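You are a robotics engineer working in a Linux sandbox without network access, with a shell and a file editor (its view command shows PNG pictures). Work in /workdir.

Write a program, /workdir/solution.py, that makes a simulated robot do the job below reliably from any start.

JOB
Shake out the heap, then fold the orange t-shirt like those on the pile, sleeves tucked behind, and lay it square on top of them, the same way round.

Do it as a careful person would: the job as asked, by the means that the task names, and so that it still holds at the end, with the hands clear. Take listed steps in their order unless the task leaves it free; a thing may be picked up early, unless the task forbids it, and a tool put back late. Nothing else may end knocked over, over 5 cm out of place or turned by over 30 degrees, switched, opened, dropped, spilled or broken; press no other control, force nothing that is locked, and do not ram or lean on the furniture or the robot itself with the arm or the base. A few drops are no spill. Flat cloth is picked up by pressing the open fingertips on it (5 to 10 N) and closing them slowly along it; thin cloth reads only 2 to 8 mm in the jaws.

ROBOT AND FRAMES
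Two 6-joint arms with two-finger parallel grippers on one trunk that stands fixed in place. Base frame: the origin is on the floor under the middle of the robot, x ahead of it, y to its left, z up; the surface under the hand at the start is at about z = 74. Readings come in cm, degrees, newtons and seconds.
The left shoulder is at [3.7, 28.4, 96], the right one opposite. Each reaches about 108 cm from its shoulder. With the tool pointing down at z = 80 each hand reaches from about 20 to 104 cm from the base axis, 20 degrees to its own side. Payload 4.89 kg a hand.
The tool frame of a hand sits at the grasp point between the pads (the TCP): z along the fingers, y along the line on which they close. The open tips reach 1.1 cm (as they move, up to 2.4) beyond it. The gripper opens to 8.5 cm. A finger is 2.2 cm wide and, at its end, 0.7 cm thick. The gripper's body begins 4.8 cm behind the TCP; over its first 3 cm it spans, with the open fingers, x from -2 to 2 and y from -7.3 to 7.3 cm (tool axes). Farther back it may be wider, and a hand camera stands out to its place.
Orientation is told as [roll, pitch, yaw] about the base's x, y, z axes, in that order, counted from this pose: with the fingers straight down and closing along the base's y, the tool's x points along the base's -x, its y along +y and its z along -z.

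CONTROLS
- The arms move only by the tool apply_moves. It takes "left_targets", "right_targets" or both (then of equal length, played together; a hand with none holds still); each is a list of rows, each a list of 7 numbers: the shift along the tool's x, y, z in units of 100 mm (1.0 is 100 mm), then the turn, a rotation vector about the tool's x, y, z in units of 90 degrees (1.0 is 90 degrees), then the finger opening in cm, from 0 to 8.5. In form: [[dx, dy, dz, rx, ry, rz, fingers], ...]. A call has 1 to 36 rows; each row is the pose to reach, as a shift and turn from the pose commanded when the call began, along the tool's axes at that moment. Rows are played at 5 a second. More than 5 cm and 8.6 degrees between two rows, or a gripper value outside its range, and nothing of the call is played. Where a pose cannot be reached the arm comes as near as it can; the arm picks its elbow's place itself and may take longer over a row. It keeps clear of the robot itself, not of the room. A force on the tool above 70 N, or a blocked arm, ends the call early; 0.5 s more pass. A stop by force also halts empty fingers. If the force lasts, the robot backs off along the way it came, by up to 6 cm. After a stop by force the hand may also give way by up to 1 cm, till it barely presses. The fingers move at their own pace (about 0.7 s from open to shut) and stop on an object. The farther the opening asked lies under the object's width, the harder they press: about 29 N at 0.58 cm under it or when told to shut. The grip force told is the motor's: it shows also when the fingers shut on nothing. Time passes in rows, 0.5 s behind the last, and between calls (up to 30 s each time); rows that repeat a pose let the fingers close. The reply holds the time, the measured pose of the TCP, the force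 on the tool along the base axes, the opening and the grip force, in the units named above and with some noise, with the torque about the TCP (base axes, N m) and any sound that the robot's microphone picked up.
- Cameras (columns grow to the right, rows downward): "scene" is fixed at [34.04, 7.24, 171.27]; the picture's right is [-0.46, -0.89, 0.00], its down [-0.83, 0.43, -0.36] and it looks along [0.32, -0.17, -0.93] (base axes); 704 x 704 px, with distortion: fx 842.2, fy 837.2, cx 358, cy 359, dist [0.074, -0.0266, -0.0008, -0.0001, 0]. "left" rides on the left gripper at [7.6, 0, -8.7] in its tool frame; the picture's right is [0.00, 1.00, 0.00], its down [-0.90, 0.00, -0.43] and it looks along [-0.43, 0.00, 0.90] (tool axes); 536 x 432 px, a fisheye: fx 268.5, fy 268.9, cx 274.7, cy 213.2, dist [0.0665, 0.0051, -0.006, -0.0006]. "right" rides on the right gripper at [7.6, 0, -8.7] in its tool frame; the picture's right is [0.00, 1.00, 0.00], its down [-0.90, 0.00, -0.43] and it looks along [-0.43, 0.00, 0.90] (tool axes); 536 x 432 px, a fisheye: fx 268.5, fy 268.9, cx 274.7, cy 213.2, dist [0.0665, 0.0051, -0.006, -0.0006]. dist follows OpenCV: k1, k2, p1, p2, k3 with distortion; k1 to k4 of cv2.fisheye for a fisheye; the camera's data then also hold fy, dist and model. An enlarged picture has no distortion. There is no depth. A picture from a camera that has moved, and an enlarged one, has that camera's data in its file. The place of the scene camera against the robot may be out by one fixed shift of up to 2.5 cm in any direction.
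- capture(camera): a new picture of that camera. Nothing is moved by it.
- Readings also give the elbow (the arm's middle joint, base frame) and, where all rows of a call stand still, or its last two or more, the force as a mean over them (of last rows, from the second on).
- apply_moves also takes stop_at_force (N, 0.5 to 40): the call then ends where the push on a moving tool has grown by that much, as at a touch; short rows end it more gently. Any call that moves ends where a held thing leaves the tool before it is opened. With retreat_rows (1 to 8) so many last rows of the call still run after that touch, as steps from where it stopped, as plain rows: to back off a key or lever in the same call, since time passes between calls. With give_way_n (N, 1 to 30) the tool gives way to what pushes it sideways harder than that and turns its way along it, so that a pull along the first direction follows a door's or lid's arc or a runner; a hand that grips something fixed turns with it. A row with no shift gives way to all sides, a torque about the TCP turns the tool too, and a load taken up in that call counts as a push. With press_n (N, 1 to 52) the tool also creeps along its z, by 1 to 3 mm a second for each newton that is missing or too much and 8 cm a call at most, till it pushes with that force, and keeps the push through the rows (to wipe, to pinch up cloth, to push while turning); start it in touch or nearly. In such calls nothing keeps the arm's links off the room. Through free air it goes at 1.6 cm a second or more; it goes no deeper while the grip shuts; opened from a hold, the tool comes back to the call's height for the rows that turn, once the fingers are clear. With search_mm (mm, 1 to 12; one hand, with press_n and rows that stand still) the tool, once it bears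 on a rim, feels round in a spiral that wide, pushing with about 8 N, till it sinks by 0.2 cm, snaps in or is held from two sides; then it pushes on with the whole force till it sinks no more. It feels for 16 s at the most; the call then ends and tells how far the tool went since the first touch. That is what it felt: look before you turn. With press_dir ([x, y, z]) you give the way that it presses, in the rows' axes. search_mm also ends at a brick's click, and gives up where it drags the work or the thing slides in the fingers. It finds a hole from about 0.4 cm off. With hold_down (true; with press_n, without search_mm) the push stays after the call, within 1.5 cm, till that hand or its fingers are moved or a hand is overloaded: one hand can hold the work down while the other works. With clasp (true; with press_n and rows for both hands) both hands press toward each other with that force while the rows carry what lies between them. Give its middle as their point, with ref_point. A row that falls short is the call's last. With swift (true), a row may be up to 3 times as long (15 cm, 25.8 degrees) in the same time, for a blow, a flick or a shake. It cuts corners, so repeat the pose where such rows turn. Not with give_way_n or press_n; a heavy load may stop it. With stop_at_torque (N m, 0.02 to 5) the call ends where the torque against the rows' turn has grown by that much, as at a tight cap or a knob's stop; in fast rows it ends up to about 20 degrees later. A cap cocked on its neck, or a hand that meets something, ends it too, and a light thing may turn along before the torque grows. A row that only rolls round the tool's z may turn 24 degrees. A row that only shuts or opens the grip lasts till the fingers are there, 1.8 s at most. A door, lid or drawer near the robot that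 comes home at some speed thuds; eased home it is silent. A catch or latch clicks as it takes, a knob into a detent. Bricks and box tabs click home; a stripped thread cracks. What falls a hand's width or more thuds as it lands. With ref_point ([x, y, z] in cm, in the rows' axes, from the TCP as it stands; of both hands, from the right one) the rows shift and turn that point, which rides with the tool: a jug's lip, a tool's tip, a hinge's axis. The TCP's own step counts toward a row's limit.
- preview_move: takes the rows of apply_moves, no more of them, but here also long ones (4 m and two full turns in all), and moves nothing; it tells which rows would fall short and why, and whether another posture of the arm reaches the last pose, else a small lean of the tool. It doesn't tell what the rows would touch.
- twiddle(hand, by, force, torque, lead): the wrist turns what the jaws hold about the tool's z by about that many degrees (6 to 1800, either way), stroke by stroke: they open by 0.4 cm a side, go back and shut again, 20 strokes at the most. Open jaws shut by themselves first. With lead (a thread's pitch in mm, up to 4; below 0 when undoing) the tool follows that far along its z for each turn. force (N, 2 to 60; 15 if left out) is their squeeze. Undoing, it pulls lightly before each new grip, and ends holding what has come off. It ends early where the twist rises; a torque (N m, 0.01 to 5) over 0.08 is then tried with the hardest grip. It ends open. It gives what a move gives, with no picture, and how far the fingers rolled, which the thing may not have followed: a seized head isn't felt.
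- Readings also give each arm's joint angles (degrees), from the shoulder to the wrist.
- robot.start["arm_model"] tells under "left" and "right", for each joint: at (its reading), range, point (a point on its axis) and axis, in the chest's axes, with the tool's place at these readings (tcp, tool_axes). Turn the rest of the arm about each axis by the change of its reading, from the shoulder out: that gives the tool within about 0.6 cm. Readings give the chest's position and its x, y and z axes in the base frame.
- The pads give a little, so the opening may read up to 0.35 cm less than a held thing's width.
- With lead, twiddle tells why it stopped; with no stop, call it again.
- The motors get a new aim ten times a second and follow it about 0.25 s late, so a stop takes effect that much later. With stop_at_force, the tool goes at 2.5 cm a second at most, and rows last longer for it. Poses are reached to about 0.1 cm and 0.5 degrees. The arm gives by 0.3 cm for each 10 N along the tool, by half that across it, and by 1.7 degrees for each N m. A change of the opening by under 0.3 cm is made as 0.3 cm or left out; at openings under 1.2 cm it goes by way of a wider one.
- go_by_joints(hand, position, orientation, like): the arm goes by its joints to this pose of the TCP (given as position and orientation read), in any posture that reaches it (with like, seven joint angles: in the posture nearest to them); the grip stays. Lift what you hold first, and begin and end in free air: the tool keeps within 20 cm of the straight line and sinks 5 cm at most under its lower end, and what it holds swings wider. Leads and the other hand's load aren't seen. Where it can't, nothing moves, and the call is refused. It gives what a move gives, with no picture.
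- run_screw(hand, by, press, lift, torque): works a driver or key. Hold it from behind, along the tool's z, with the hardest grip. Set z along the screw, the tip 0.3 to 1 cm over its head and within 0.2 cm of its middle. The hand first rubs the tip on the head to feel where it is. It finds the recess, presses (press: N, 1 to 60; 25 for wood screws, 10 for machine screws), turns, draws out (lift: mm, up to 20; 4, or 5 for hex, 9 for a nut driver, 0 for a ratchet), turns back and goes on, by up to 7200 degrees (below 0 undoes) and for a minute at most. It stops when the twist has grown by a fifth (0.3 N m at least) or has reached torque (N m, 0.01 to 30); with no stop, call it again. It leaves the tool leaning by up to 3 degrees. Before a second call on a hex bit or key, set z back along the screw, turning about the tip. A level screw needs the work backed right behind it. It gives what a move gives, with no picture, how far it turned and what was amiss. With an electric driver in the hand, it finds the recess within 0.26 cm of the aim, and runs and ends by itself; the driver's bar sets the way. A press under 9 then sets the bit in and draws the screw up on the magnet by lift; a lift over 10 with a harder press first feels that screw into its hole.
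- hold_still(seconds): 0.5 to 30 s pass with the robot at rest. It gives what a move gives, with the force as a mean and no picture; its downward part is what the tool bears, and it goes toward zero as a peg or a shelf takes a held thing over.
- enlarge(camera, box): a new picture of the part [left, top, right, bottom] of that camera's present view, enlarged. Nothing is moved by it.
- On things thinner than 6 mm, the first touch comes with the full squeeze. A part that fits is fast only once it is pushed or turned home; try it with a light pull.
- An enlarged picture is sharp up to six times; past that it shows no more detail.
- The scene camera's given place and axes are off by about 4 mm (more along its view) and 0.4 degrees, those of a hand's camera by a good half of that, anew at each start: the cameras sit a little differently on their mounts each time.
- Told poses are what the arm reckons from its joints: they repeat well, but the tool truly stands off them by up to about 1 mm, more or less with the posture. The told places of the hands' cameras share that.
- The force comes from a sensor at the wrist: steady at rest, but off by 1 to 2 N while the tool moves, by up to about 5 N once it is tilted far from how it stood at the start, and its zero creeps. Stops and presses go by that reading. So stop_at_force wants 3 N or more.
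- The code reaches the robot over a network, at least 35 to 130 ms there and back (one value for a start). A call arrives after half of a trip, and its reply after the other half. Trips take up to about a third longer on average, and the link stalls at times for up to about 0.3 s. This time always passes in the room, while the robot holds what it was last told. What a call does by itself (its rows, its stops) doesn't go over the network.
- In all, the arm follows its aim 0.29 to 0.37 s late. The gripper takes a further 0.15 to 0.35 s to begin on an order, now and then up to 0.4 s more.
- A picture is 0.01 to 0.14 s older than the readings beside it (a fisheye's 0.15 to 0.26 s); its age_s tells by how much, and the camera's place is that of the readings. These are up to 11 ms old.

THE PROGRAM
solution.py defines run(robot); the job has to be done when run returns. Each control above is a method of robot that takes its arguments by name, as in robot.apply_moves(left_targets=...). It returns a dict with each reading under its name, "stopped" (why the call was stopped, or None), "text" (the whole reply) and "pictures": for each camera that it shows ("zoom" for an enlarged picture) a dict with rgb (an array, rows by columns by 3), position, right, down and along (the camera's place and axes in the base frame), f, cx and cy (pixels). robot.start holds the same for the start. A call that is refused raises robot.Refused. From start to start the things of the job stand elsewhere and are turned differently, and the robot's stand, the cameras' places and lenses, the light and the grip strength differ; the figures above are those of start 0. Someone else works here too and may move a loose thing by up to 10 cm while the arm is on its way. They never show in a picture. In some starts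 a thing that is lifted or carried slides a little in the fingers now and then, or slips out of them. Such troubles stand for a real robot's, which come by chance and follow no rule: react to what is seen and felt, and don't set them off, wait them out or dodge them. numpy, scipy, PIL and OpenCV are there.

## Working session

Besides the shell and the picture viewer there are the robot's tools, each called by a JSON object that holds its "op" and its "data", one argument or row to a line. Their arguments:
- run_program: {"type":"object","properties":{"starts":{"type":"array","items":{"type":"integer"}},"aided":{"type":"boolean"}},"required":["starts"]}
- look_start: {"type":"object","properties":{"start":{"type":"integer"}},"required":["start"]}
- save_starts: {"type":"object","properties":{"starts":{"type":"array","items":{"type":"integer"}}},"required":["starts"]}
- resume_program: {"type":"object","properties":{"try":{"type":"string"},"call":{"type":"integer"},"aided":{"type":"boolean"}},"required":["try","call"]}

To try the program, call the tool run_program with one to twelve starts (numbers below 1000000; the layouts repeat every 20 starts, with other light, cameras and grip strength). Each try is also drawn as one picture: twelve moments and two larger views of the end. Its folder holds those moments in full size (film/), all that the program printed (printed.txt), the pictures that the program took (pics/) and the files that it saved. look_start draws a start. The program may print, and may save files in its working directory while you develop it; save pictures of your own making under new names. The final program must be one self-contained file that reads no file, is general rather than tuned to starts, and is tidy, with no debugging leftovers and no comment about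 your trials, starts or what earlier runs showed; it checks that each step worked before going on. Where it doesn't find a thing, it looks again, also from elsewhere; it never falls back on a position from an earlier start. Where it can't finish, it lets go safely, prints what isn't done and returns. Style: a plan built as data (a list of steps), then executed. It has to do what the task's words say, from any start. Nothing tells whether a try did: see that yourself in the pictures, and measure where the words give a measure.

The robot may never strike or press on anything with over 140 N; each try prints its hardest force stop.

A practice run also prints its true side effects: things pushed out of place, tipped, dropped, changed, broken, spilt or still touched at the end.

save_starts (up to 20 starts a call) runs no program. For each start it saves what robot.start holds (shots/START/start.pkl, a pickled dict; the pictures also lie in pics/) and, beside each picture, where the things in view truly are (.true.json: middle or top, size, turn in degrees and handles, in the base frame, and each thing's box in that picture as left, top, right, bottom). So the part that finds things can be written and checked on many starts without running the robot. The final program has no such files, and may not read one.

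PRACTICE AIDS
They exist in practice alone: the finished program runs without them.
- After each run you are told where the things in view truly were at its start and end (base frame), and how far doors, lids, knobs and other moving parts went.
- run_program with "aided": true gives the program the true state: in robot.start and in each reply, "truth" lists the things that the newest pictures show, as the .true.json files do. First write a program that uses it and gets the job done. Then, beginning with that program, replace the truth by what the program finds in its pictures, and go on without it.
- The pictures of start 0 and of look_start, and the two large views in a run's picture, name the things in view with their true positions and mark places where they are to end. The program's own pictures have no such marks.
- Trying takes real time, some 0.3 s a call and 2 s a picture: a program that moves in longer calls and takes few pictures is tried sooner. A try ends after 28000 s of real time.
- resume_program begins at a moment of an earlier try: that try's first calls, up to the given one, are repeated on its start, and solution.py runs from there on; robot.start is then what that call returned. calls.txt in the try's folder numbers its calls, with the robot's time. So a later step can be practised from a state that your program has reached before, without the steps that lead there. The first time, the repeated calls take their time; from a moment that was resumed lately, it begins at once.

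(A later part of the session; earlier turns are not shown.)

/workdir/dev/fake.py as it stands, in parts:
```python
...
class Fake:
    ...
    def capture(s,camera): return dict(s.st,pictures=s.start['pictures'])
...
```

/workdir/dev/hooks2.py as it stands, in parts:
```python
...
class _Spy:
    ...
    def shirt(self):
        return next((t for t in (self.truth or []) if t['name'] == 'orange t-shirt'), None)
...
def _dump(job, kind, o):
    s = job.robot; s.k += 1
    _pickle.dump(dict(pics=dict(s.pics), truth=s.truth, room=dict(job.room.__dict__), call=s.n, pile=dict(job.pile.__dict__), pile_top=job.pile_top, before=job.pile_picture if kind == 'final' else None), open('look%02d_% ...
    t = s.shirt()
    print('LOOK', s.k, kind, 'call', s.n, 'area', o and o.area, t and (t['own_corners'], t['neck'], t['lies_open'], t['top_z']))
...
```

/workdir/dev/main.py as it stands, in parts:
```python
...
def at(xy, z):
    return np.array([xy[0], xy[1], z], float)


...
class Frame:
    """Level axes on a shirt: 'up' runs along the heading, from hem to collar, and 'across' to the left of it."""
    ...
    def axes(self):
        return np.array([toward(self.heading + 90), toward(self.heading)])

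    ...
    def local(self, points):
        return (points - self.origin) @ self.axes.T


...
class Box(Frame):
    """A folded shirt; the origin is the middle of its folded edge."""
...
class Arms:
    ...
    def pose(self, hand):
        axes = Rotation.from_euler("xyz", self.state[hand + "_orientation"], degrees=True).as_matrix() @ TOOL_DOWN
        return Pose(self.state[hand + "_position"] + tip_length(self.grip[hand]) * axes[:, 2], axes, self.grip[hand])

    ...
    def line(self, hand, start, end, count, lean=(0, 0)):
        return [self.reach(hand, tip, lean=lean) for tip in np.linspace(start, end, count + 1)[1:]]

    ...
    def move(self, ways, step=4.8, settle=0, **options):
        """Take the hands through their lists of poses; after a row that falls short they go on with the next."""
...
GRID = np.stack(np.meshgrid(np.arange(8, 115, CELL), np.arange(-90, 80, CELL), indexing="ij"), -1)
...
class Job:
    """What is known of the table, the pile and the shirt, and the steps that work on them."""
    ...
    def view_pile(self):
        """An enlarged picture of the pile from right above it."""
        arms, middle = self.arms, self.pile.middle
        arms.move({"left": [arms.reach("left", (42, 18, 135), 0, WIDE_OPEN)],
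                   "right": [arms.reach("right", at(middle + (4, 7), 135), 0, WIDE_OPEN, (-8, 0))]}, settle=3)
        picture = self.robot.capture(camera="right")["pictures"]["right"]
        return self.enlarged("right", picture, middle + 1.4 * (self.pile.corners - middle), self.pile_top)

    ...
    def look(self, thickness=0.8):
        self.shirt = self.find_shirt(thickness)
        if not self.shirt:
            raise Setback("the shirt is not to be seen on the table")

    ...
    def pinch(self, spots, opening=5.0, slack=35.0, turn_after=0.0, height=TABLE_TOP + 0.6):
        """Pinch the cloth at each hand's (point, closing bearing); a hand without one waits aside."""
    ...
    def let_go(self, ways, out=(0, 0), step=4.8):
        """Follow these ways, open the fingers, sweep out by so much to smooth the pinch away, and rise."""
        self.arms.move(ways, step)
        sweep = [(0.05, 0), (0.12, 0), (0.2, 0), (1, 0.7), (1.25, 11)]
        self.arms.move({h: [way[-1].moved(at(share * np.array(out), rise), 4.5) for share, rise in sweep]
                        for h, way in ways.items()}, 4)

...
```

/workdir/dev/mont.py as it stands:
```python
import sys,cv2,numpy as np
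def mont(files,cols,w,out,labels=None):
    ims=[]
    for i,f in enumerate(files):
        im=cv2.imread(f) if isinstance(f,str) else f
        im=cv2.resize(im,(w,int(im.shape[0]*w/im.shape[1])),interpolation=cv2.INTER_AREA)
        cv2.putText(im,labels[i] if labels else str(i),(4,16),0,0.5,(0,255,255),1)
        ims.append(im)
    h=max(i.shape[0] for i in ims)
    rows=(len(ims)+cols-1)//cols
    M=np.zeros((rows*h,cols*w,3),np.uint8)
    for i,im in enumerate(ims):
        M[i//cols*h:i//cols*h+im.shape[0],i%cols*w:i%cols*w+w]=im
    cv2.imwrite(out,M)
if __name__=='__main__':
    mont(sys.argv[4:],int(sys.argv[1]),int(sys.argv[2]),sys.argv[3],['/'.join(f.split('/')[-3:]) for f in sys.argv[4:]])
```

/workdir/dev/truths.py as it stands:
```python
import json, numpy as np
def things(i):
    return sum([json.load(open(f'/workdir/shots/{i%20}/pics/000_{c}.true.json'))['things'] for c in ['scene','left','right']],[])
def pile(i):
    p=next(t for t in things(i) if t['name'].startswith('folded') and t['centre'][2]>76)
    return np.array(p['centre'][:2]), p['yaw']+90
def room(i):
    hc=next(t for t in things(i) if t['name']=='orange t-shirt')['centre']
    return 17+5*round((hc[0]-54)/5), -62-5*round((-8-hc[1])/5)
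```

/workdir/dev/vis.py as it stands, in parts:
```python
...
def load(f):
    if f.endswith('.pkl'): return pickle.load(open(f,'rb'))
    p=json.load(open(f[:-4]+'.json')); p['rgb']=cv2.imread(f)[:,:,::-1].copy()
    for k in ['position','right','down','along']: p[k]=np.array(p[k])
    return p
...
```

View /tmp/w/a.png

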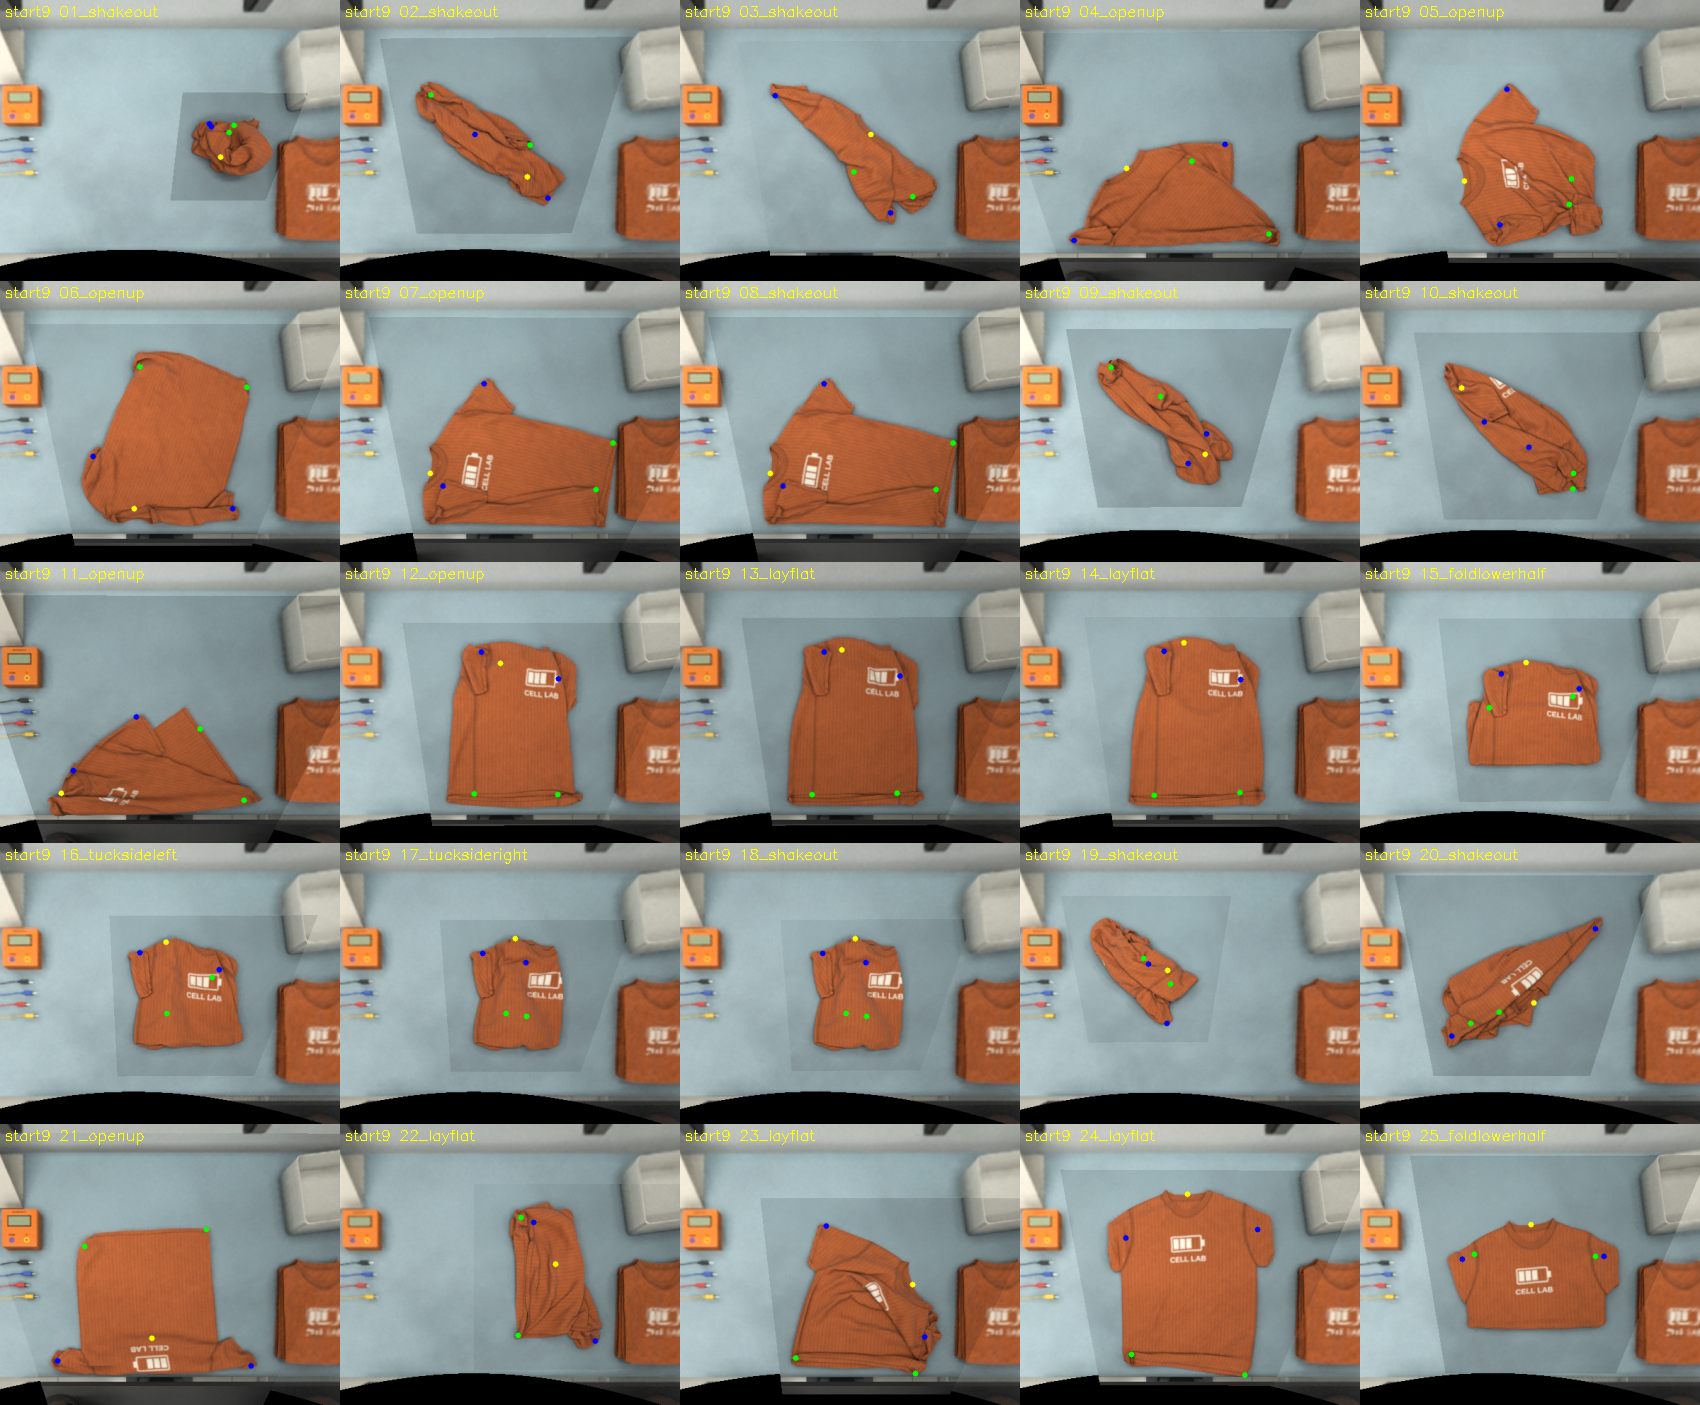

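```bash
cd /workdir; for s in 0 2 3 4 5 9 12 13 16 17 18 19; do echo == $s; sed -n '/STEP lay it square/,$p' runs/013_start$s/printed.txt | grep '#' | tail -n +4 | head -3 | sed -E 's/F\[[^]]*\]//g; s/real [0-9]+//; s/\{.*//' | cut -c1-150; done; echo; grep press_n runs/013_start3/printed.txt | sed -E 's/real [0-9]+//' | cut -c1-190; grep -n "getcwd\|start.*layout" dev/e*.py | head -5
```

```text
== 0
   #100 rows 15 t 200.6 +4.2  L [38.2, 14.3, 83.5] [0, -34, -89] o7.10  R [38.4, -3.4, 83.6] [0, 22, 91] o7.07   
   #101 rows 3 t 201.9 +1.3  L [38.2, 14.2, 76.5] [0, -34, -89] o7.17  R [38.5, -3.0, 76.7] [0, 22, 91] o7.10   
   #102 rows 8 t 205.4 +3.5  L [38.2, 14.7, 77.1] [0, -34, -89] o0.64  R [38.5, -2.6, 77.4] [0, 22, 90] o0.77  
== 2
   #122 rows 16 t 264.3 +4.5  L [36.5, 14.8, 83.5] [-5, -34, -83] o7.11  R [38.2, -2.4, 83.6] [4, 22, 97] o6.94   
   #123 rows 3 t 265.6 +1.3  L [36.6, 14.8, 76.6] [-4, -34, -83] o7.17  R [38.1, -2.3, 76.8] [4, 22, 96] o7.00   
   #124 rows 8 t 268.7 +3.1  L [36.6, 15.5, 77.2] [-5, -34, -82] o0.75  R [38.0, -1.9, 77.3] [4, 22, 96] o0.71  
== 3
   #112 rows 15 t 225.1 +4.1  L [36.2, 17.6, 83.5] [-5, -34, -86] o7.04  R [36.5, 0.5, 83.6] [4, 22, 93] o7.12   
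   #113 rows 3 t 226.4 +1.3  L [36.3, 17.8, 76.6] [-4, -34, -87] o7.07  R [36.6, 0.6, 76.8] [4, 22, 92] o7.20   
   #114 rows 8 t 229.8 +3.4  L [36.3, 18.4, 77.0] [-5, -34, -86] o0.77  R [36.5, 1.0, 77.3] [5, 22, 93] o0.77  
== 4
   #100 rows 15 t 201.3 +4.0  L [39.4, 10.0, 83.5] [0, -34, -91] o7.20  R [39.3, -7.3, 83.6] [0, 22, 90] o7.05   
   #101 rows 3 t 202.5 +1.2  L [39.3, 9.8, 76.5] [0, -34, -90] o7.20  R [39.2, -7.3, 76.6] [0, 22, 89] o7.05   
   #102 rows 8 t 205.5 +3.0  L [39.4, 10.2, 77.1] [0, -34, -91] o0.81  R [39.2, -7.1, 77.2] [0, 22, 90] o0.87  
== 5
   #112 rows 15 t 229.9 +4.1  L [37.4, 18.4, 83.4] [-5, -34, -85] o7.03  R [38.2, 1.0, 83.5] [4, 22, 94] o7.00   
   #113 rows 3 t 231.1 +1.2  L [37.4, 18.1, 76.6] [-4, -34, -84] o7.08  R [38.3, 0.9, 76.8] [4, 22, 94] o7.08   
   #114 rows 8 t 234.7 +3.6  L [37.4, 18.5, 77.0] [-5, -34, -84] o0.68  R [38.2, 1.3, 77.4] [4, 22, 95] o0.65  
== 9
   #391 rows 15 t 785.8 +4.2  L [37.5, 13.2, 83.4] [0, -34, -88] o7.11  R [37.9, -4.0, 83.6] [0, 22, 92] o6.99   
   #392 rows 3 t 787.2 +1.4  L [37.4, 13.2, 76.4] [0, -34, -88] o7.11  R [37.9, -4.0, 76.6] [0, 22, 92] o7.05   
   #393 rows 8 t 790.5 +3.3  L [37.5, 13.5, 76.9] [0, -34, -89] o0.87  R [38.0, -3.7, 77.1] [0, 22, 91] o0.84  
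== 12
   #134 rows 15 t 293.2 +4.2  L [38.8, 9.0, 83.4] [0, -34, -93] o7.00  R [37.7, -8.4, 83.6] [0, 22, 87] o7.12   
   #135 rows 3 t 294.5 +1.3  L [38.6, 8.6, 76.4] [0, -34, -93] o7.00  R [37.7, -8.6, 76.6] [0, 22, 87] o7.16   
   #136 rows 8 t 297.6 +3.1  L [38.7, 8.9, 76.8] [0, -34, -93] o0.80  R [37.8, -8.3, 77.2] [-1, 22, 87] o0.56  
== 13
   #112 rows 15 t 230.7 +4.3  L [37.7, 15.2, 83.4] [0, -34, -88] o7.00  R [38.1, -1.9, 83.6] [0, 22, 92] o7.00   
   #113 rows 3 t 232.0 +1.3  L [37.9, 15.2, 76.5] [0, -34, -88] o7.04  R [38.4, -2.0, 76.7] [0, 22, 92] o7.00   
   #114 rows 8 t 235.0 +3.0  L [38.0, 15.5, 76.9] [0, -34, -89] o0.82  R [38.4, -1.7, 77.1] [-1, 22, 92] o0.82  
== 16
   #134 rows 15 t 290.3 +4.2  L [37.6, 9.8, 83.4] [0, -34, -90] o7.12  R [37.4, -7.7, 83.6] [0, 22, 90] o7.03   
   #135 rows 3 t 291.6 +1.3  L [37.4, 9.7, 76.6] [0, -34, -90] o7.16  R [37.5, -7.5, 76.7] [0, 22, 90] o7.03   
   #136 rows 8 t 295.0 +3.4  L [37.5, 10.4, 77.3] [0, -34, -90] o0.84  R [37.5, -7.2, 77.1] [-1, 22, 90] o1.05  
== 17
   #112 rows 15 t 231.3 +4.4  L [38.2, 15.7, 83.4] [0, -34, -90] o7.04  R [38.5, -1.5, 83.6] [0, 22, 90] o7.00   
   #113 rows 3 t 232.6 +1.3  L [38.4, 15.7, 76.5] [0, -34, -90] o7.04  R [38.4, -1.6, 76.7] [0, 22, 90] o7.00   
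   #114 rows 8 t 236.0 +3.4  L [38.6, 16.0, 77.0] [1, -34, -91] o0.88  R [38.5, -1.2, 77.1] [0, 22, 90] o0.83  
== 18
   #112 rows 15 t 236.9 +4.1  L [37.5, 10.8, 83.4] [0, -34, -89] o7.00  R [37.8, -6.8, 83.6] [0, 22, 91] o7.11   
   #113 rows 3 t 238.3 +1.4  L [37.5, 10.7, 76.4] [0, -34, -89] o7.00  R [37.8, -6.6, 76.6] [0, 22, 91] o7.17   
   #114 rows 8 t 241.7 +3.4  L [37.6, 11.0, 76.9] [0, -34, -89] o0.82  R [37.7, -6.2, 77.2] [0, 22, 91] o0.82  
== 19
   #112 rows 15 t 246.1 +4.6  L [37.6, 7.5, 83.3] [0, -34, -87] o7.00  R [38.4, -9.8, 83.6] [0, 22, 93] o7.00   
   #113 rows 3 t 247.6 +1.5  L [37.7, 7.3, 76.6] [0, -34, -88] o7.00  R [38.5, -9.9, 76.6] [0, 22, 92] o7.03   
   #114 rows 8 t 251.8 +4.2  L [37.7, 7.8, 77.1] [0, -34, -87] o0.60  R [38.6, -9.6, 77.2] [0, 22, 93] o0.89  

   #16 rows 8 t 17.5 +2.2  R [57.3, -18.8, 77.1] [0, 0, -29] o0.61 F[-2.6, 0.5, 6.9] {'press_n': 7} 
   #27 rows 8 t 47.0 +2.3  R [37.4, -8.7, 77.1] [0, 0, 112] o0.40 F[0.6, -1.8, 8.6] {'press_n': 7} 
   #38 rows 8 t 75.1 +2.3  L [77.4, 31.1, 76.9] [0, 0, -55] o0.40 F[0.6, 2.1, 7.9] R [39.1, -15.3, 76.6] [0, 0, -32] o0.40 F[0.2, 1.8, 7.4] {'press_n': 7} 
   #50 rows 8 t 105.9 +3.2  L [60.2, 16.9, 76.6] [0, 0, -74] o0.48 F[-1.6, -1.1, 9.1] R [29.6, -17.7, 76.8] [0, 0, -49] o0.35 F[0.2, 1.7, 7.5] {'press_n': 7} 
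   #62 rows 8 t 134.6 +2.3  L [76.2, 32.2, 76.6] [0, 0, -42] o0.35 F[-1.7, -0.6, 6.7] R [81.6, -10.3, 76.7] [0, 0, 66] o0.45 F[-1.9, 0.8, 7.0] {'press_n': 7} 
   #74 rows 8 t 160.7 +2.3  L [55.0, 26.6, 76.6] [0, 0, 87] o0.29 F[0.0, -1.0, 7.2] R [53.0, -13.3, 76.7] [0, 0, 87] o0.32 F[0.6, -2.0, 6.4] {'press_n': 7} 
   #84 rows 8 t 183.1 +2.2  L [37.3, 21.6, 76.8] [0, 0, 2] o0.48 F[0.0, 0.9, 6.2] R [66.2, 22.0, 76.7] [0, 0, 2] o0.32 F[-2.1, -0.3, 7.5] {'press_n': 7} 
   #94 rows 8 t 202.8 +2.3  L [66.6, -4.1, 76.7] [0, 0, 3] o0.35 F[-1.6, 2.5, 6.5] R [37.9, -6.0, 76.9] [0, 0, 3] o0.32 F[-1.6, 0.1, 7.0] {'press_n': 7} 
   #114 rows 8 t 229.8 +3.4  L [36.3, 18.4, 77.0] [-5, -34, -86] o0.77 F[1.8, 1.3, 7.7] R [36.5, 1.0, 77.3] [5, 22, 93] o0.77 F[-0.8, 0.0, 13.1] {'press_n': 7} 
```

```bash
cd /workdir; grep PILE runs/013_start3/printed.txt; tail -5 runs/013_start3/calls.txt | cut -c1-150
cat > dev/mkres.py <<'EOF'
"""mkres.py look.pkl : prints code that restores the Job's knowledge"""
import sys, pickle, numpy as np
d=pickle.load(open(sys.argv[1],'rb')); p=d['pile']
print('def restore(job):')
print('    job.room.__dict__.update(%r)'%{k:float(v) for k,v in d['room'].items()})
print('    job.pile = Box(np.array(%r), %r, %r, %r)'%(p['origin'].tolist(),float(p['heading']),float(p['width']),float(p['length'])))
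print('    job.pile_top = %r; job.clutter = GRID[..., 1] > job.room.left'%float(d['pile_top']))
EOF
cat > dev/x1.py <<'EOF'
STRICT = False
def configure(robot): pass
def final(job):
    job.view_pile(); _dump(job, 'final', None)
def retuck(job, side, neck, half=13.3, depth=6.0, h=13.0, opening=3.0):
    arms, hand = job.arms, 'right'
    out, up = side * neck.axes[0], neck.axes[1]
    point, top = neck.point(side * half, -depth), job.pile_top
    job.pinch({hand: (point, neck.heading)}, opening, 0, height=top + 0.8)
    peak = at(point - 0.85 * h * out - 0.5 * h * up, top + h + 1)
    lean = arms.pose(hand).axes[:2, 2] * 57
    arms.move({hand: arms.line(hand, at(point, top + 2), peak, 2, lean)}, 3, settle=2)
    job.robot.capture(camera='scene')
    job.let_go({hand: arms.line(hand, peak, at(point - 0.5 * out, top + 2), 2, lean)}, 1.0 * out, 3)
def run(robot):
    job = Job(robot); restore(job)
    final(job)
    for side in 1, -1:
        neck = np.array(robot.shirt()['neck'][:2])
        neck = job.pile.point(np.clip(job.pile.local(neck)[0], -0.7, 0.7), job.pile.length - 1.3)
        retuck(job, side, Frame(neck, job.pile.heading + 2), 12.3, 6.5)
        final(job)
EOF
cat > dev/bx.sh <<'EOF'
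cd /workdir; cat dev/src/[a-d]_*.py > dev/main.py
( cat dev/main.py; [ -n "$2" ] && python3 dev/mkres.py $2; cat dev/$1.py dev/hooks2.py ) > solution.py; python3 -m py_compile solution.py
EOF
sh dev/bx.sh x1 runs/013_start3/look11_final.pkl; cat /tmp/w/t.py | head -40
```

```text
PILE [ 57.52 -40.21] Box(origin=array([ 39.40936238, -40.76182486]), heading=np.float64(1.7472633967623772), width=np.float64(28.191665795486486), length=np.float64(36.2321129175928)) 76.80000000000004 Room(near=np.float64(27.5), far=np.float64(106.75), wall=np.float64(-57.35110387761269), right=np.float64(-23.567800725115024), left=np.float64(54.75))
PILE [ 57.52 -40.16] Box(origin=array([ 39.42338941, -40.7631897 ]), heading=np.float64(1.8943733117090114), width=np.float64(28.20095169605129), length=np.float64(36.20871259508767)) 76.80000000000004 Room(near=np.float64(27.5), far=np.float64(106.75), wall=np.float64(-57.355959176432606), right=np.float64(-23.473467802762354), left=np.float64(54.75))
116 241.4 s apply_moves
117 243.5 s apply_moves
118 247.6 s apply_moves
119 247.6 s capture
120 247.7 s enlarge
import sys,os; sys.path[:0]=['/workdir','/workdir/dev']; os.makedirs('/tmp/w/f',exist_ok=True); os.chdir('/tmp/w/f')
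import solution as S, numpy as np, cv2, truths, pickle, glob
from fake import Fake
st=int(sys.argv[1]); first=int(sys.argv[2]) if len(sys.argv)>2 else 0
near,wall=truths.room(st); pc,ph=truths.pile(st)
def shape(o,a,L=65,W=30,pr=True):
    half=np.array([(0,0),(7.2,-1.3),(8.5,.2),(14,2.6),(20.5,5.6),(28,10),(28.7,28),(23.4,27),(23.4,65)]); half=np.minimum(half,(W,L)); T=np.r_[half,half[::-1]*[-1,1]]
    fr=S.Frame(np.array(o,float),a); m=np.zeros(S.GRID.shape[:2],np.uint8)
    def fill(T,v): cv2.fillPoly(m,[((fr.point(T[:,0],-T[:,1])-S.GRID[0,0])/S.CELL)[:,::-1].astype(np.int32)],v)
    fill(T,1)
    if pr: fill(np.array([(-5,14),(5,14),(5,20),(-5,20)]),0)
    return S.Outline(m>0)
def real(k):
    f=glob.glob(f'/workdir/runs/005_start{st}/look0{k}*') or glob.glob(f'/workdir/runs/005_start0/look0{k}*')
    d=pickle.load(open(f[0],'rb')); r=d['room']
    z=(S.GRID[...,1]>r['right'])&((S.GRID[...,1]<r['left']-1)|(S.GRID[...,0]<r['near']+25))
    return S.Outline(S.patches(S.is_orange(S.top_view(d['pics']['zoom'],74.4))&z,10)[0])
cnt={}
def find_shirt(self,th):
    next(self.overviews()); s=self.robot.step; k=cnt[s]=cnt.get(s,0)+1; y=self.lane(31)
    if s=='shakeout': return real(k)
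    if s=='openup': return real(4) if k==1 else shape((near+66,y),0,pr=False)
    if s=='layflat': return [shape((near+66,y),0,pr=False),shape((near+34,-61),-90),shape((near+66,y),0)][k-1+(cnt['openup']>1 or st==5)]
    if s=='foldlowerhalf': return shape((72,y),0,36.3)
    return shape((72,y),0,36.3,13.2)
S.Job.find_shirt=find_shirt
def note(self,p):
    self.pile=S.Box(pc-17.9*S.toward(ph),ph-2,28,35.5); self.room.right=self.pile.corners[:,1].max()+2; self.room.wall=self.pile.corners[:,1].min()-2.5; return True
S.Job.note_pile=note; S.surface_height=lambda *a:77.9; S.table_edges=lambda v:(near+.7,near+80.5)
S.things_on_table=lambda v,r:(S.GRID[...,1]>wall+117)
S.Job.enlarged=lambda *a:None
S.Job.check_stack=lambda self:self.view_pile()
if first: del S.PLAN[1:first]
S.run(Fake(st))
```

```bash
cd /workdir; for s in 0 2 3 4 5 9 12 13 16 17 18 19; do grep PILE runs/013_start$s/printed.txt | tail -1 | sed 's/np.float64//g' | python3 -c "
import sys,re; sys.path.insert(0,'dev'); import truths, numpy as np
v=[float(x) for x in re.findall(r'-?\d+\.\d*',sys.stdin.read())]; c,h=truths.pile($s)
print($s,np.round(np.array(v[:2])-c,2),'dh %.1f w %.1f l %.1f top %.1f'%(v[4]-h,v[5],v[6],v[7]),'wall %.1f'%v[10],truths.room($s))"; done; sed -i 's/job = Job(robot); restore(job)/job = Job(robot); restore(job); job.pile_top = 77.9/' dev/x1.py; sh dev/bx.sh x1 runs/013_start3/look11_final.pkl
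```

```text
0 [-0.5   0.43] dh -0.7 w 27.9 l 36.1 top 77.0 wall -62.1 (22, -62)
2 [-0.06  0.08] dh -1.1 w 27.9 l 35.9 top 77.6 wall -62.4 (17, -67)
3 [-0.18  0.14] dh -1.1 w 28.2 l 36.2 top 76.8 wall -57.4 (27, -62)
4 [0.01 0.18] dh -1.6 w 28.0 l 36.0 top 77.0 wall -72.2 (27, -77)
5 [-0.58  0.2 ] dh -1.6 w 28.2 l 36.0 top 77.2 wall -64.8 (22, -67)
9 [-0.08 -0.12] dh -1.3 w 27.9 l 35.9 top 77.0 wall -63.8 (17, -67)
12 [ 0.02 -0.2 ] dh -1.9 w 27.9 l 35.9 top 77.4 wall -71.5 (22, -72)
13 [0.17 0.26] dh -0.8 w 27.7 l 35.9 top 77.8 wall -59.4 (17, -62)
16 [-0.12  0.19] dh -0.8 w 28.3 l 36.3 top 76.8 wall -76.2 (17, -77)
17 [-0.48 -0.39] dh -0.9 w 28.2 l 36.3 top 76.8 wall -61.0 (22, -62)
18 [-0.41  0.12] dh -1.4 w 27.9 l 35.9 top 77.2 wall -71.0 (27, -77)
19 [ 0.45 -0.09] dh -0.7 w 27.9 l 35.9 top 77.2 wall -76.7 (17, -77)
```

{"op": "resume_program", "data": {
  "try": "013_start3",
  "call": 120,
  "aided": true
}}

```text
start 3: the program ran to its end; ended at 284 s after 23 calls; force stops 0; side effects: none; picture: runs/014_start3/film.png
truly, at the start (base frame, cm): orange t-shirt middle [63.2, -6.7, 78.4], its own corners (two of the hem, then the upper outer ends) [[53.8, -7.5, 74.4], [64.2, -4.9, 74.2], [55.2, -19.3, 75.2], [56.3, -0.8, 74.1]], the middle of its top edge [74.1, -9.9, 74.5], 12% lying open; folded orange t-shirt middle [57.7, -40.3, 76.9], turned -87.0 degrees; folded orange t-shirt middle [59.2, -39.6, 74.9], turned -90.0 degrees
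truly, at the end (base frame, cm): orange t-shirt middle [57.5, -39.5, 79.8], its own corners (two of the hem, then the upper outer ends) [[63.5, -36.7, 79.0], [53.3, -44.6, 78.1], [68.4, -42.1, 78.9], [71.4, -34.9, 78.0]], the middle of its top edge [73.8, -38.9, 78.8], 27% lying open
```

```bash
cd /workdir; grep -v '^ *$' runs/014_start3/printed.txt | cut -c1-170; python3 /tmp/w/fin.py 3 440 /tmp/w/a.png 'runs/014_*/look*final.pkl'; python3 dev/mont.py 3 440 /tmp/w/b.png runs/014_start3/pics/*scene.png; python3 -c "
import cv2,numpy as np
a,b=cv2.imread('/tmp/w/a.png'),cv2.imread('/tmp/w/b.png'); cv2.imwrite('/tmp/w/a.png',np.vstack([a,b]))"
```

```text
   #1 rows 4 t 249.2 +1.5 real 1 L [42.0, 18.0, 136.0] [0, 0, 0] o8.51 F[0.3, 1.6, 0.1] R [61.3, -33.3, 136.0] [0, 0, 0] o8.29 F[0.2, -1.4, -0.8]  
LOOK 1 final call 3 area None ([[63.4, -36.6, 79.1], [53.3, -44.6, 78.1], [68.2, -41.8, 79.2], [71.4, -35.0, 78.0]], [77.3, -36.5, 75.7], 0.32, 83.0)
   #4 rows 13 t 252.6 +3.4 real 2 L [36.0, 34.0, 137.4] [0, 0, 0] o3.01 F[0.1, 1.0, 0.5] R [66.6, -27.1, 88.1] [0, 0, -86] o3.04 F[-0.3, -0.7, 0.4]  
   #5 rows 3 t 253.8 +1.2 real 3 R [66.7, -27.2, 81.0] [0, 0, -87] o3.04 F[-0.2, -0.5, -0.1]  
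   #6 rows 8 t 256.1 +2.3 real 14 R [66.6, -27.2, 80.8] [0, 0, -86] o0.45 F[-1.0, 1.5, 6.7] {'press_n': 7} 
   #7 rows 9 t 258.6 +2.5 real 12 R [60.8, -38.8, 94.0] [0, 0, -86] o0.16 F[-0.2, -0.6, -0.5]  
   #9 rows 6 t 260.5 +1.9 real 9 R [66.7, -27.8, 82.2] [0, 0, -86] o0.16 F[-0.7, -1.3, 0.4]  
   #10 rows 7 t 262.6 +2.1 real 9 R [66.6, -26.6, 93.1] [0, 0, -87] o4.56 F[0.0, -0.8, -0.5]  
   #11 rows 14 t 266.1 +3.5 real 2 L [41.9, 18.0, 136.1] [0, 0, 0] o8.48 F[0.5, 1.5, -0.2] R [61.3, -33.2, 136.0] [0, 0, 0] o8.51 F[-0.7, -0.6, -0.6]  
LOOK 2 final call 13 area None ([[63.5, -36.7, 79.0], [53.3, -44.6, 78.1], [68.3, -41.8, 79.2], [71.4, -34.9, 78.0]], [76.0, -39.2, 78.4], 0.28, 84.5)
   #14 rows 14 t 269.8 +3.7 real 2 L [36.1, 34.0, 137.4] [0, 0, 0] o3.04 F[0.5, 1.0, 0.5] R [68.2, -50.8, 87.8] [0, -32, -87] o3.04 F[0.0, 0.6, -0.7]  
   #15 rows 3 t 271.1 +1.3 real 4 R [68.1, -50.7, 81.0] [0, -32, -87] o3.07 F[-0.8, 0.0, 5.1]  
   #16 rows 8 t 273.9 +2.8 real 16 R [68.2, -50.5, 81.0] [1, -32, -87] o0.19 F[3.6, -1.2, 9.4] {'press_n': 7} 
   #17 rows 9 t 276.4 +2.5 real 13 R [60.7, -40.2, 93.6] [1, -32, -86] o0.19 F[0.1, 1.0, -1.5]  
   #19 rows 6 t 278.4 +2.0 real 9 R [68.0, -50.1, 82.0] [3, -32, -88] o0.19 F[-0.7, 0.9, -0.9]  
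   #20 rows 7 t 280.4 +2.0 real 9 R [68.1, -51.6, 92.7] [2, -32, -87] o4.48 F[-0.2, 0.2, -1.2]  
   #21 rows 15 t 284.1 +3.7 real 2 L [42.0, 18.0, 136.0] [0, 0, 0] o8.51 F[0.3, 1.7, 0.5] R [61.3, -33.0, 135.9] [0, 0, 0] o8.48 F[-0.2, -1.4, -1.0]  
LOOK 3 final call 23 area None ([[63.5, -36.7, 79.0], [53.3, -44.6, 78.1], [68.4, -42.1, 78.9], [71.4, -34.9, 78.0]], [73.8, -38.9, 78.8], 0.27, 84.4)
..........
```

View /tmp/w/a.png

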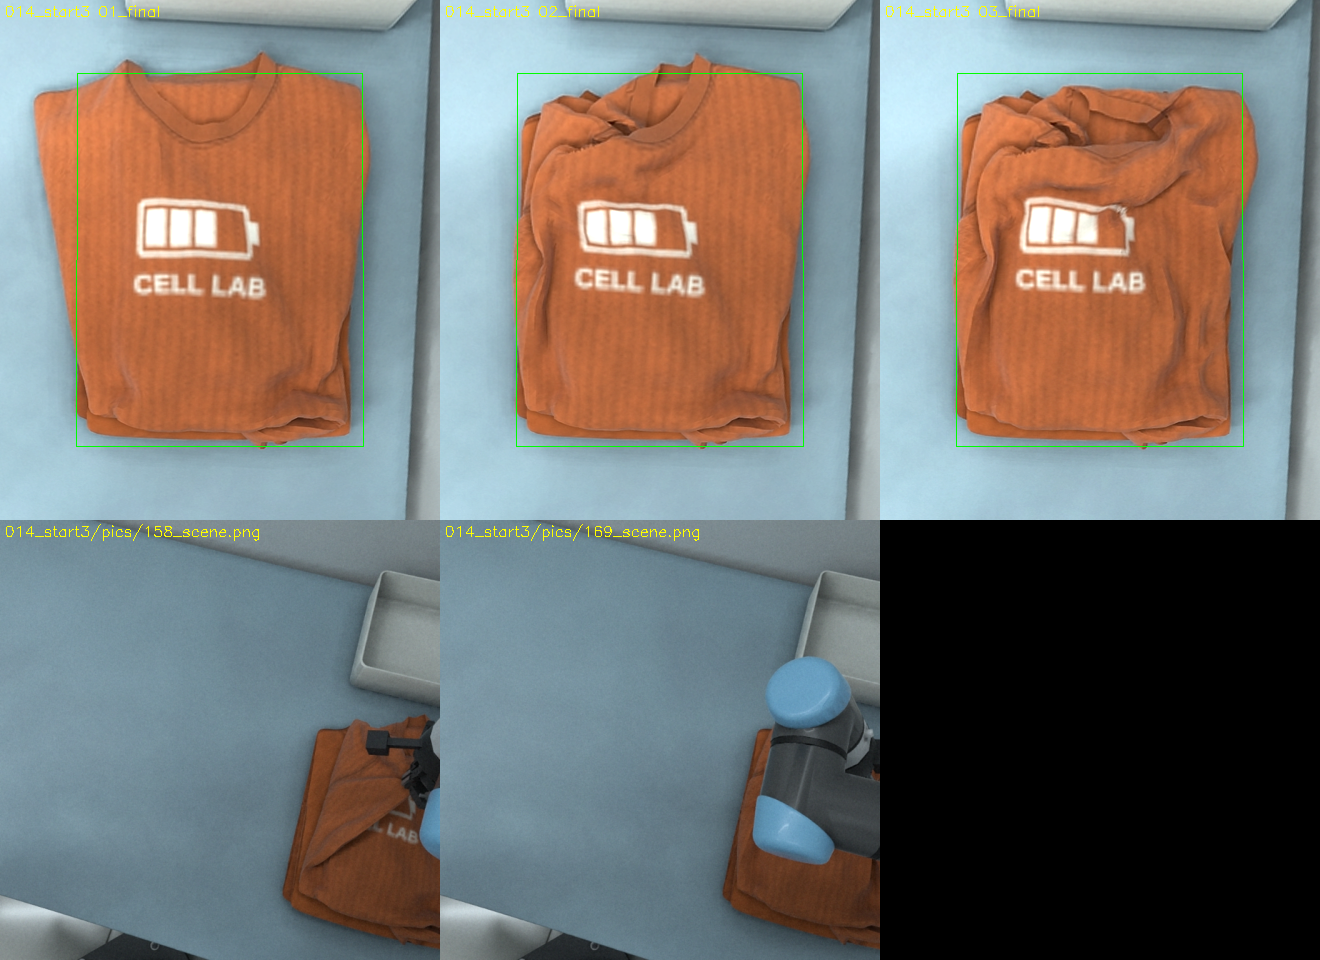

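```bash
cd /workdir; cat > dev/x1.py <<'EOF'
STRICT = False
def configure(robot): pass
def final(job):
    job.view_pile(); _dump(job, 'final', None)
def retuck(job, side, point, goal, closing, h, inward, opening=3.0):
    arms, hand = job.arms, 'right'
    out, up = side * job.pile.axes[0], job.pile.axes[1]
    top = job.pile_top
    job.pinch({hand: (point, closing)}, opening, 0, height=top + 0.8)
    peak = at(point - inward * out - 0.3 * up, top + h + 1)
    lean = arms.pose(hand).axes[:2, 2] * 57
    arms.move({hand: arms.line(hand, at(point, top + 2), peak, 2, lean)}, 3, settle=2)
    job.robot.capture(camera='scene')
    job.let_go({hand: arms.line(hand, peak, at(goal, top + 2), 2, lean)}, 1.0 * out + 0.5 * up, 3)
def run(robot):
    job = Job(robot); restore(job); job.pile_top = 77.9
    fr = Frame(np.array([57.7, -40.3]), 3.0)
    retuck(job, 1, fr.point(13.0, 14.5), fr.point(12.5, 14.8), 93, 8, 7)
    final(job)
    retuck(job, -1, fr.point(-12.0, 15.0), fr.point(-12, 15.3), 3, 7, 5)
    final(job)
EOF
sh dev/bx.sh x1 runs/013_start3/look11_final.pkl
cat > /tmp/w/res.sh <<'EOF'
cd /workdir; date; grep -v '^ *$' runs/$1_*/printed.txt | grep -E "${2:-press_n|LOOK|Could|Error|reach|stopped}" | cut -c1-200 | head -40; python3 /tmp/w/fin.py 4 400 /tmp/w/a.png "runs/$1_*/look*.pkl"; python3 dev/mont.py 4 400 /tmp/w/b.png $(ls runs/$1_*/pics/*scene.png | head -4) && python3 -c "
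import cv2,numpy as np
a,b=cv2.imread('/tmp/w/a.png'),cv2.imread('/tmp/w/b.png'); cv2.imwrite('/tmp/w/a.png',np.vstack([a,b]))"
EOF
```

```text
(no output)
```

{"op": "resume_program", "data": {
  "try": "013_start3",
  "call": 120,
  "aided": true
}}

```text
start 3: the program ran to its end; ended at 280 s after 20 calls; force stops 0; side effects: none; picture: runs/015_start3/film.png
truly, at the start (base frame, cm): orange t-shirt middle [63.2, -6.7, 78.4], its own corners (two of the hem, then the upper outer ends) [[53.8, -7.5, 74.4], [64.2, -4.9, 74.2], [55.2, -19.3, 75.2], [56.3, -0.8, 74.1]], the middle of its top edge [74.1, -9.9, 74.5], 12% lying open; folded orange t-shirt middle [57.7, -40.3, 76.9], turned -87.0 degrees; folded orange t-shirt middle [59.2, -39.6, 74.9], turned -90.0 degrees
truly, at the end (base frame, cm): orange t-shirt middle [58.1, -38.9, 79.4], its own corners (two of the hem, then the upper outer ends) [[63.5, -36.7, 79.0], [53.3, -44.6, 78.1], [68.4, -41.7, 79.0], [71.4, -34.9, 78.0]], the middle of its top edge [77.0, -37.3, 75.1], 31% lying open
```

```bash
sh /tmp/w/res.sh 015
```

```text
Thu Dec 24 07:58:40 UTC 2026
   #3 rows 8 t 254.1 +2.3 real 14 R [71.5, -26.5, 80.8] [0, 0, 3] o0.35 F[-0.5, -1.3, 8.2] {'press_n': 7} 
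LOOK 1 final call 10 area None ([[63.5, -36.7, 79.0], [53.3, -44.6, 78.1], [68.3, -41.8, 79.1], [71.4, -35.0, 78.0]], [77.2, -36.9, 75.3], 0.31, 83.1)
   #13 rows 8 t 270.3 +2.2 real 13 R [73.1, -50.1, 80.9] [0, -32, -87] o0.48 F[-2.4, 1.5, 7.5] {'press_n': 7} 
LOOK 2 final call 20 area None ([[63.5, -36.7, 79.0], [53.3, -44.6, 78.1], [68.4, -41.7, 79.0], [71.4, -34.9, 78.0]], [77.0, -37.3, 75.1], 0.31, 83.1)
```

View /tmp/w/a.png

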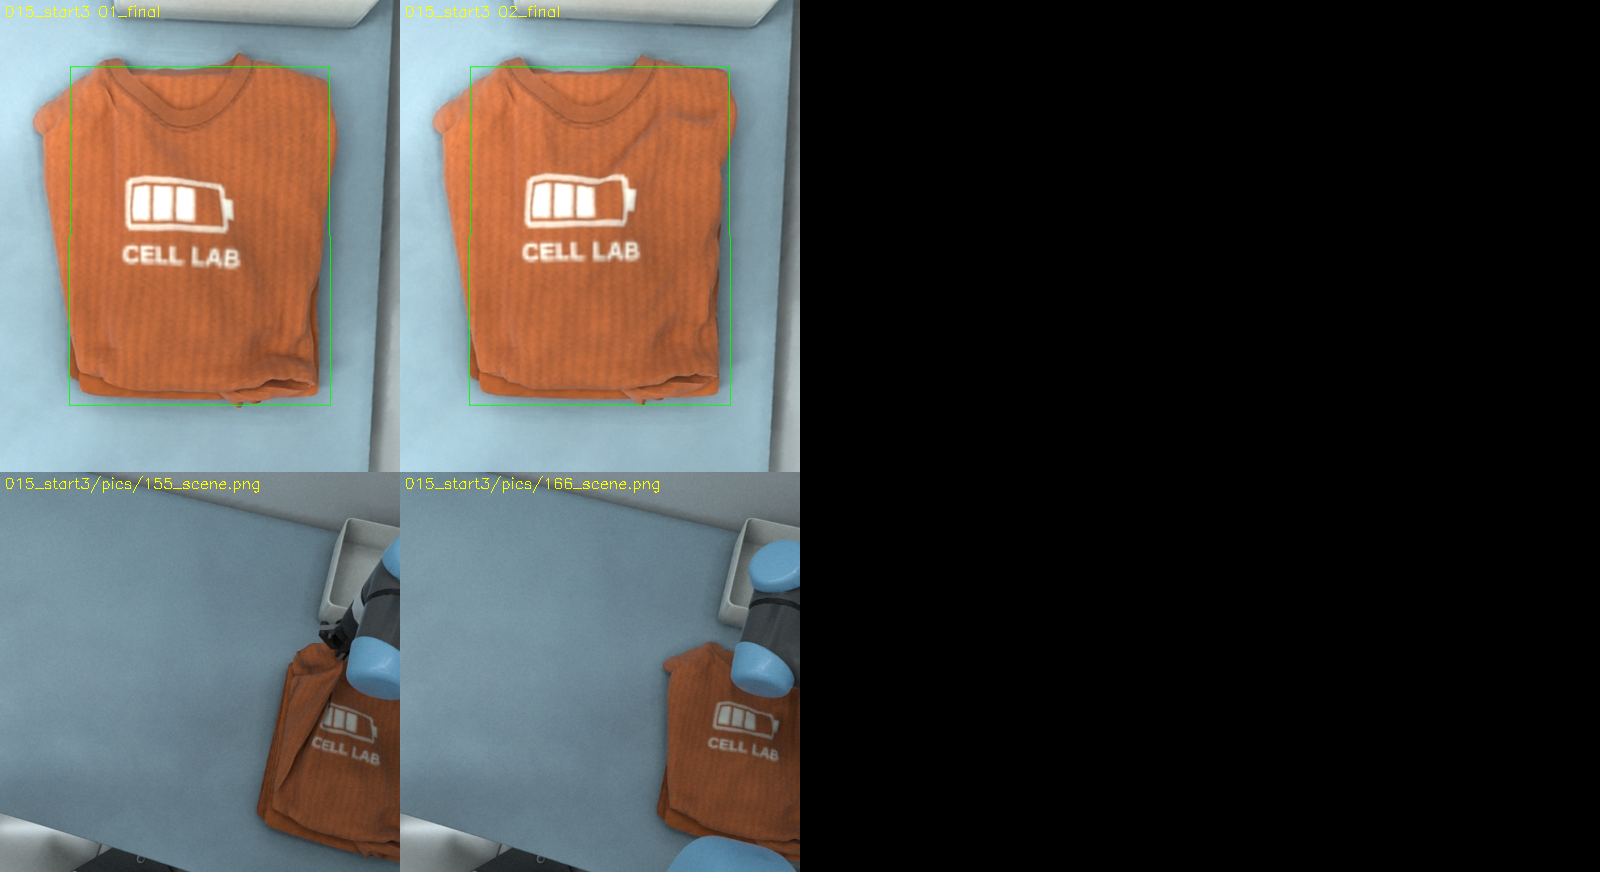

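```bash
cd /workdir; python3 - <<'EOF'
s=open('dev/x1.py').read()
s=s.replace("inward * out - 0.3 * up","inward * out - along * up").replace("h, inward, opening=3.0","h, inward, along, opening=3.0")
s=s.replace("93, 8, 7)","93, 14, 11, 3)").replace("3, 7, 5)","3, 13, 9, 2)")
open('dev/x1.py','w').write(s)
EOF
sh dev/bx.sh x1 runs/013_start3/look11_final.pkl
```

```text
(no output)
```

{"op": "resume_program", "data": {
  "try": "013_start3",
  "call": 120,
  "aided": true
}}

```text
start 3: the program ran to its end; ended at 282 s after 20 calls; force stops 0; side effects: none; picture: runs/016_start3/film.png
truly, at the start (base frame, cm): orange t-shirt middle [63.2, -6.7, 78.4], its own corners (two of the hem, then the upper outer ends) [[53.8, -7.5, 74.4], [64.2, -4.9, 74.2], [55.2, -19.3, 75.2], [56.3, -0.8, 74.1]], the middle of its top edge [74.1, -9.9, 74.5], 12% lying open; folded orange t-shirt middle [57.7, -40.3, 76.9], turned -87.0 degrees; folded orange t-shirt middle [59.2, -39.6, 74.9], turned -90.0 degrees
truly, at the end (base frame, cm): orange t-shirt middle [58.0, -38.9, 79.6], its own corners (two of the hem, then the upper outer ends) [[63.2, -36.6, 79.0], [53.0, -44.3, 78.1], [68.4, -41.2, 78.9], [71.2, -34.8, 78.0]], the middle of its top edge [76.8, -37.4, 75.1], 29% lying open
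```

```bash
sh /tmp/w/res.sh 016
```

```text
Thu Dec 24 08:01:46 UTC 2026
   #3 rows 8 t 254.1 +2.3 real 13 R [71.5, -26.6, 80.8] [0, 0, 3] o0.32 F[0.0, -1.2, 6.4] {'press_n': 7} 
LOOK 1 final call 10 area None ([[63.5, -36.7, 79.0], [53.3, -44.6, 78.1], [68.3, -41.8, 79.1], [71.4, -34.9, 78.0]], [77.1, -37.0, 75.3], 0.3, 83.2)
   #13 rows 8 t 271.6 +2.9 real 18 R [73.4, -50.2, 80.9] [0, -32, -87] o0.32 F[4.7, 0.6, 7.4] {'press_n': 7} 
LOOK 2 final call 20 area None ([[63.2, -36.6, 79.0], [53.0, -44.3, 78.1], [68.4, -41.2, 78.9], [71.2, -34.8, 78.0]], [76.8, -37.4, 75.1], 0.29, 83.2)
```

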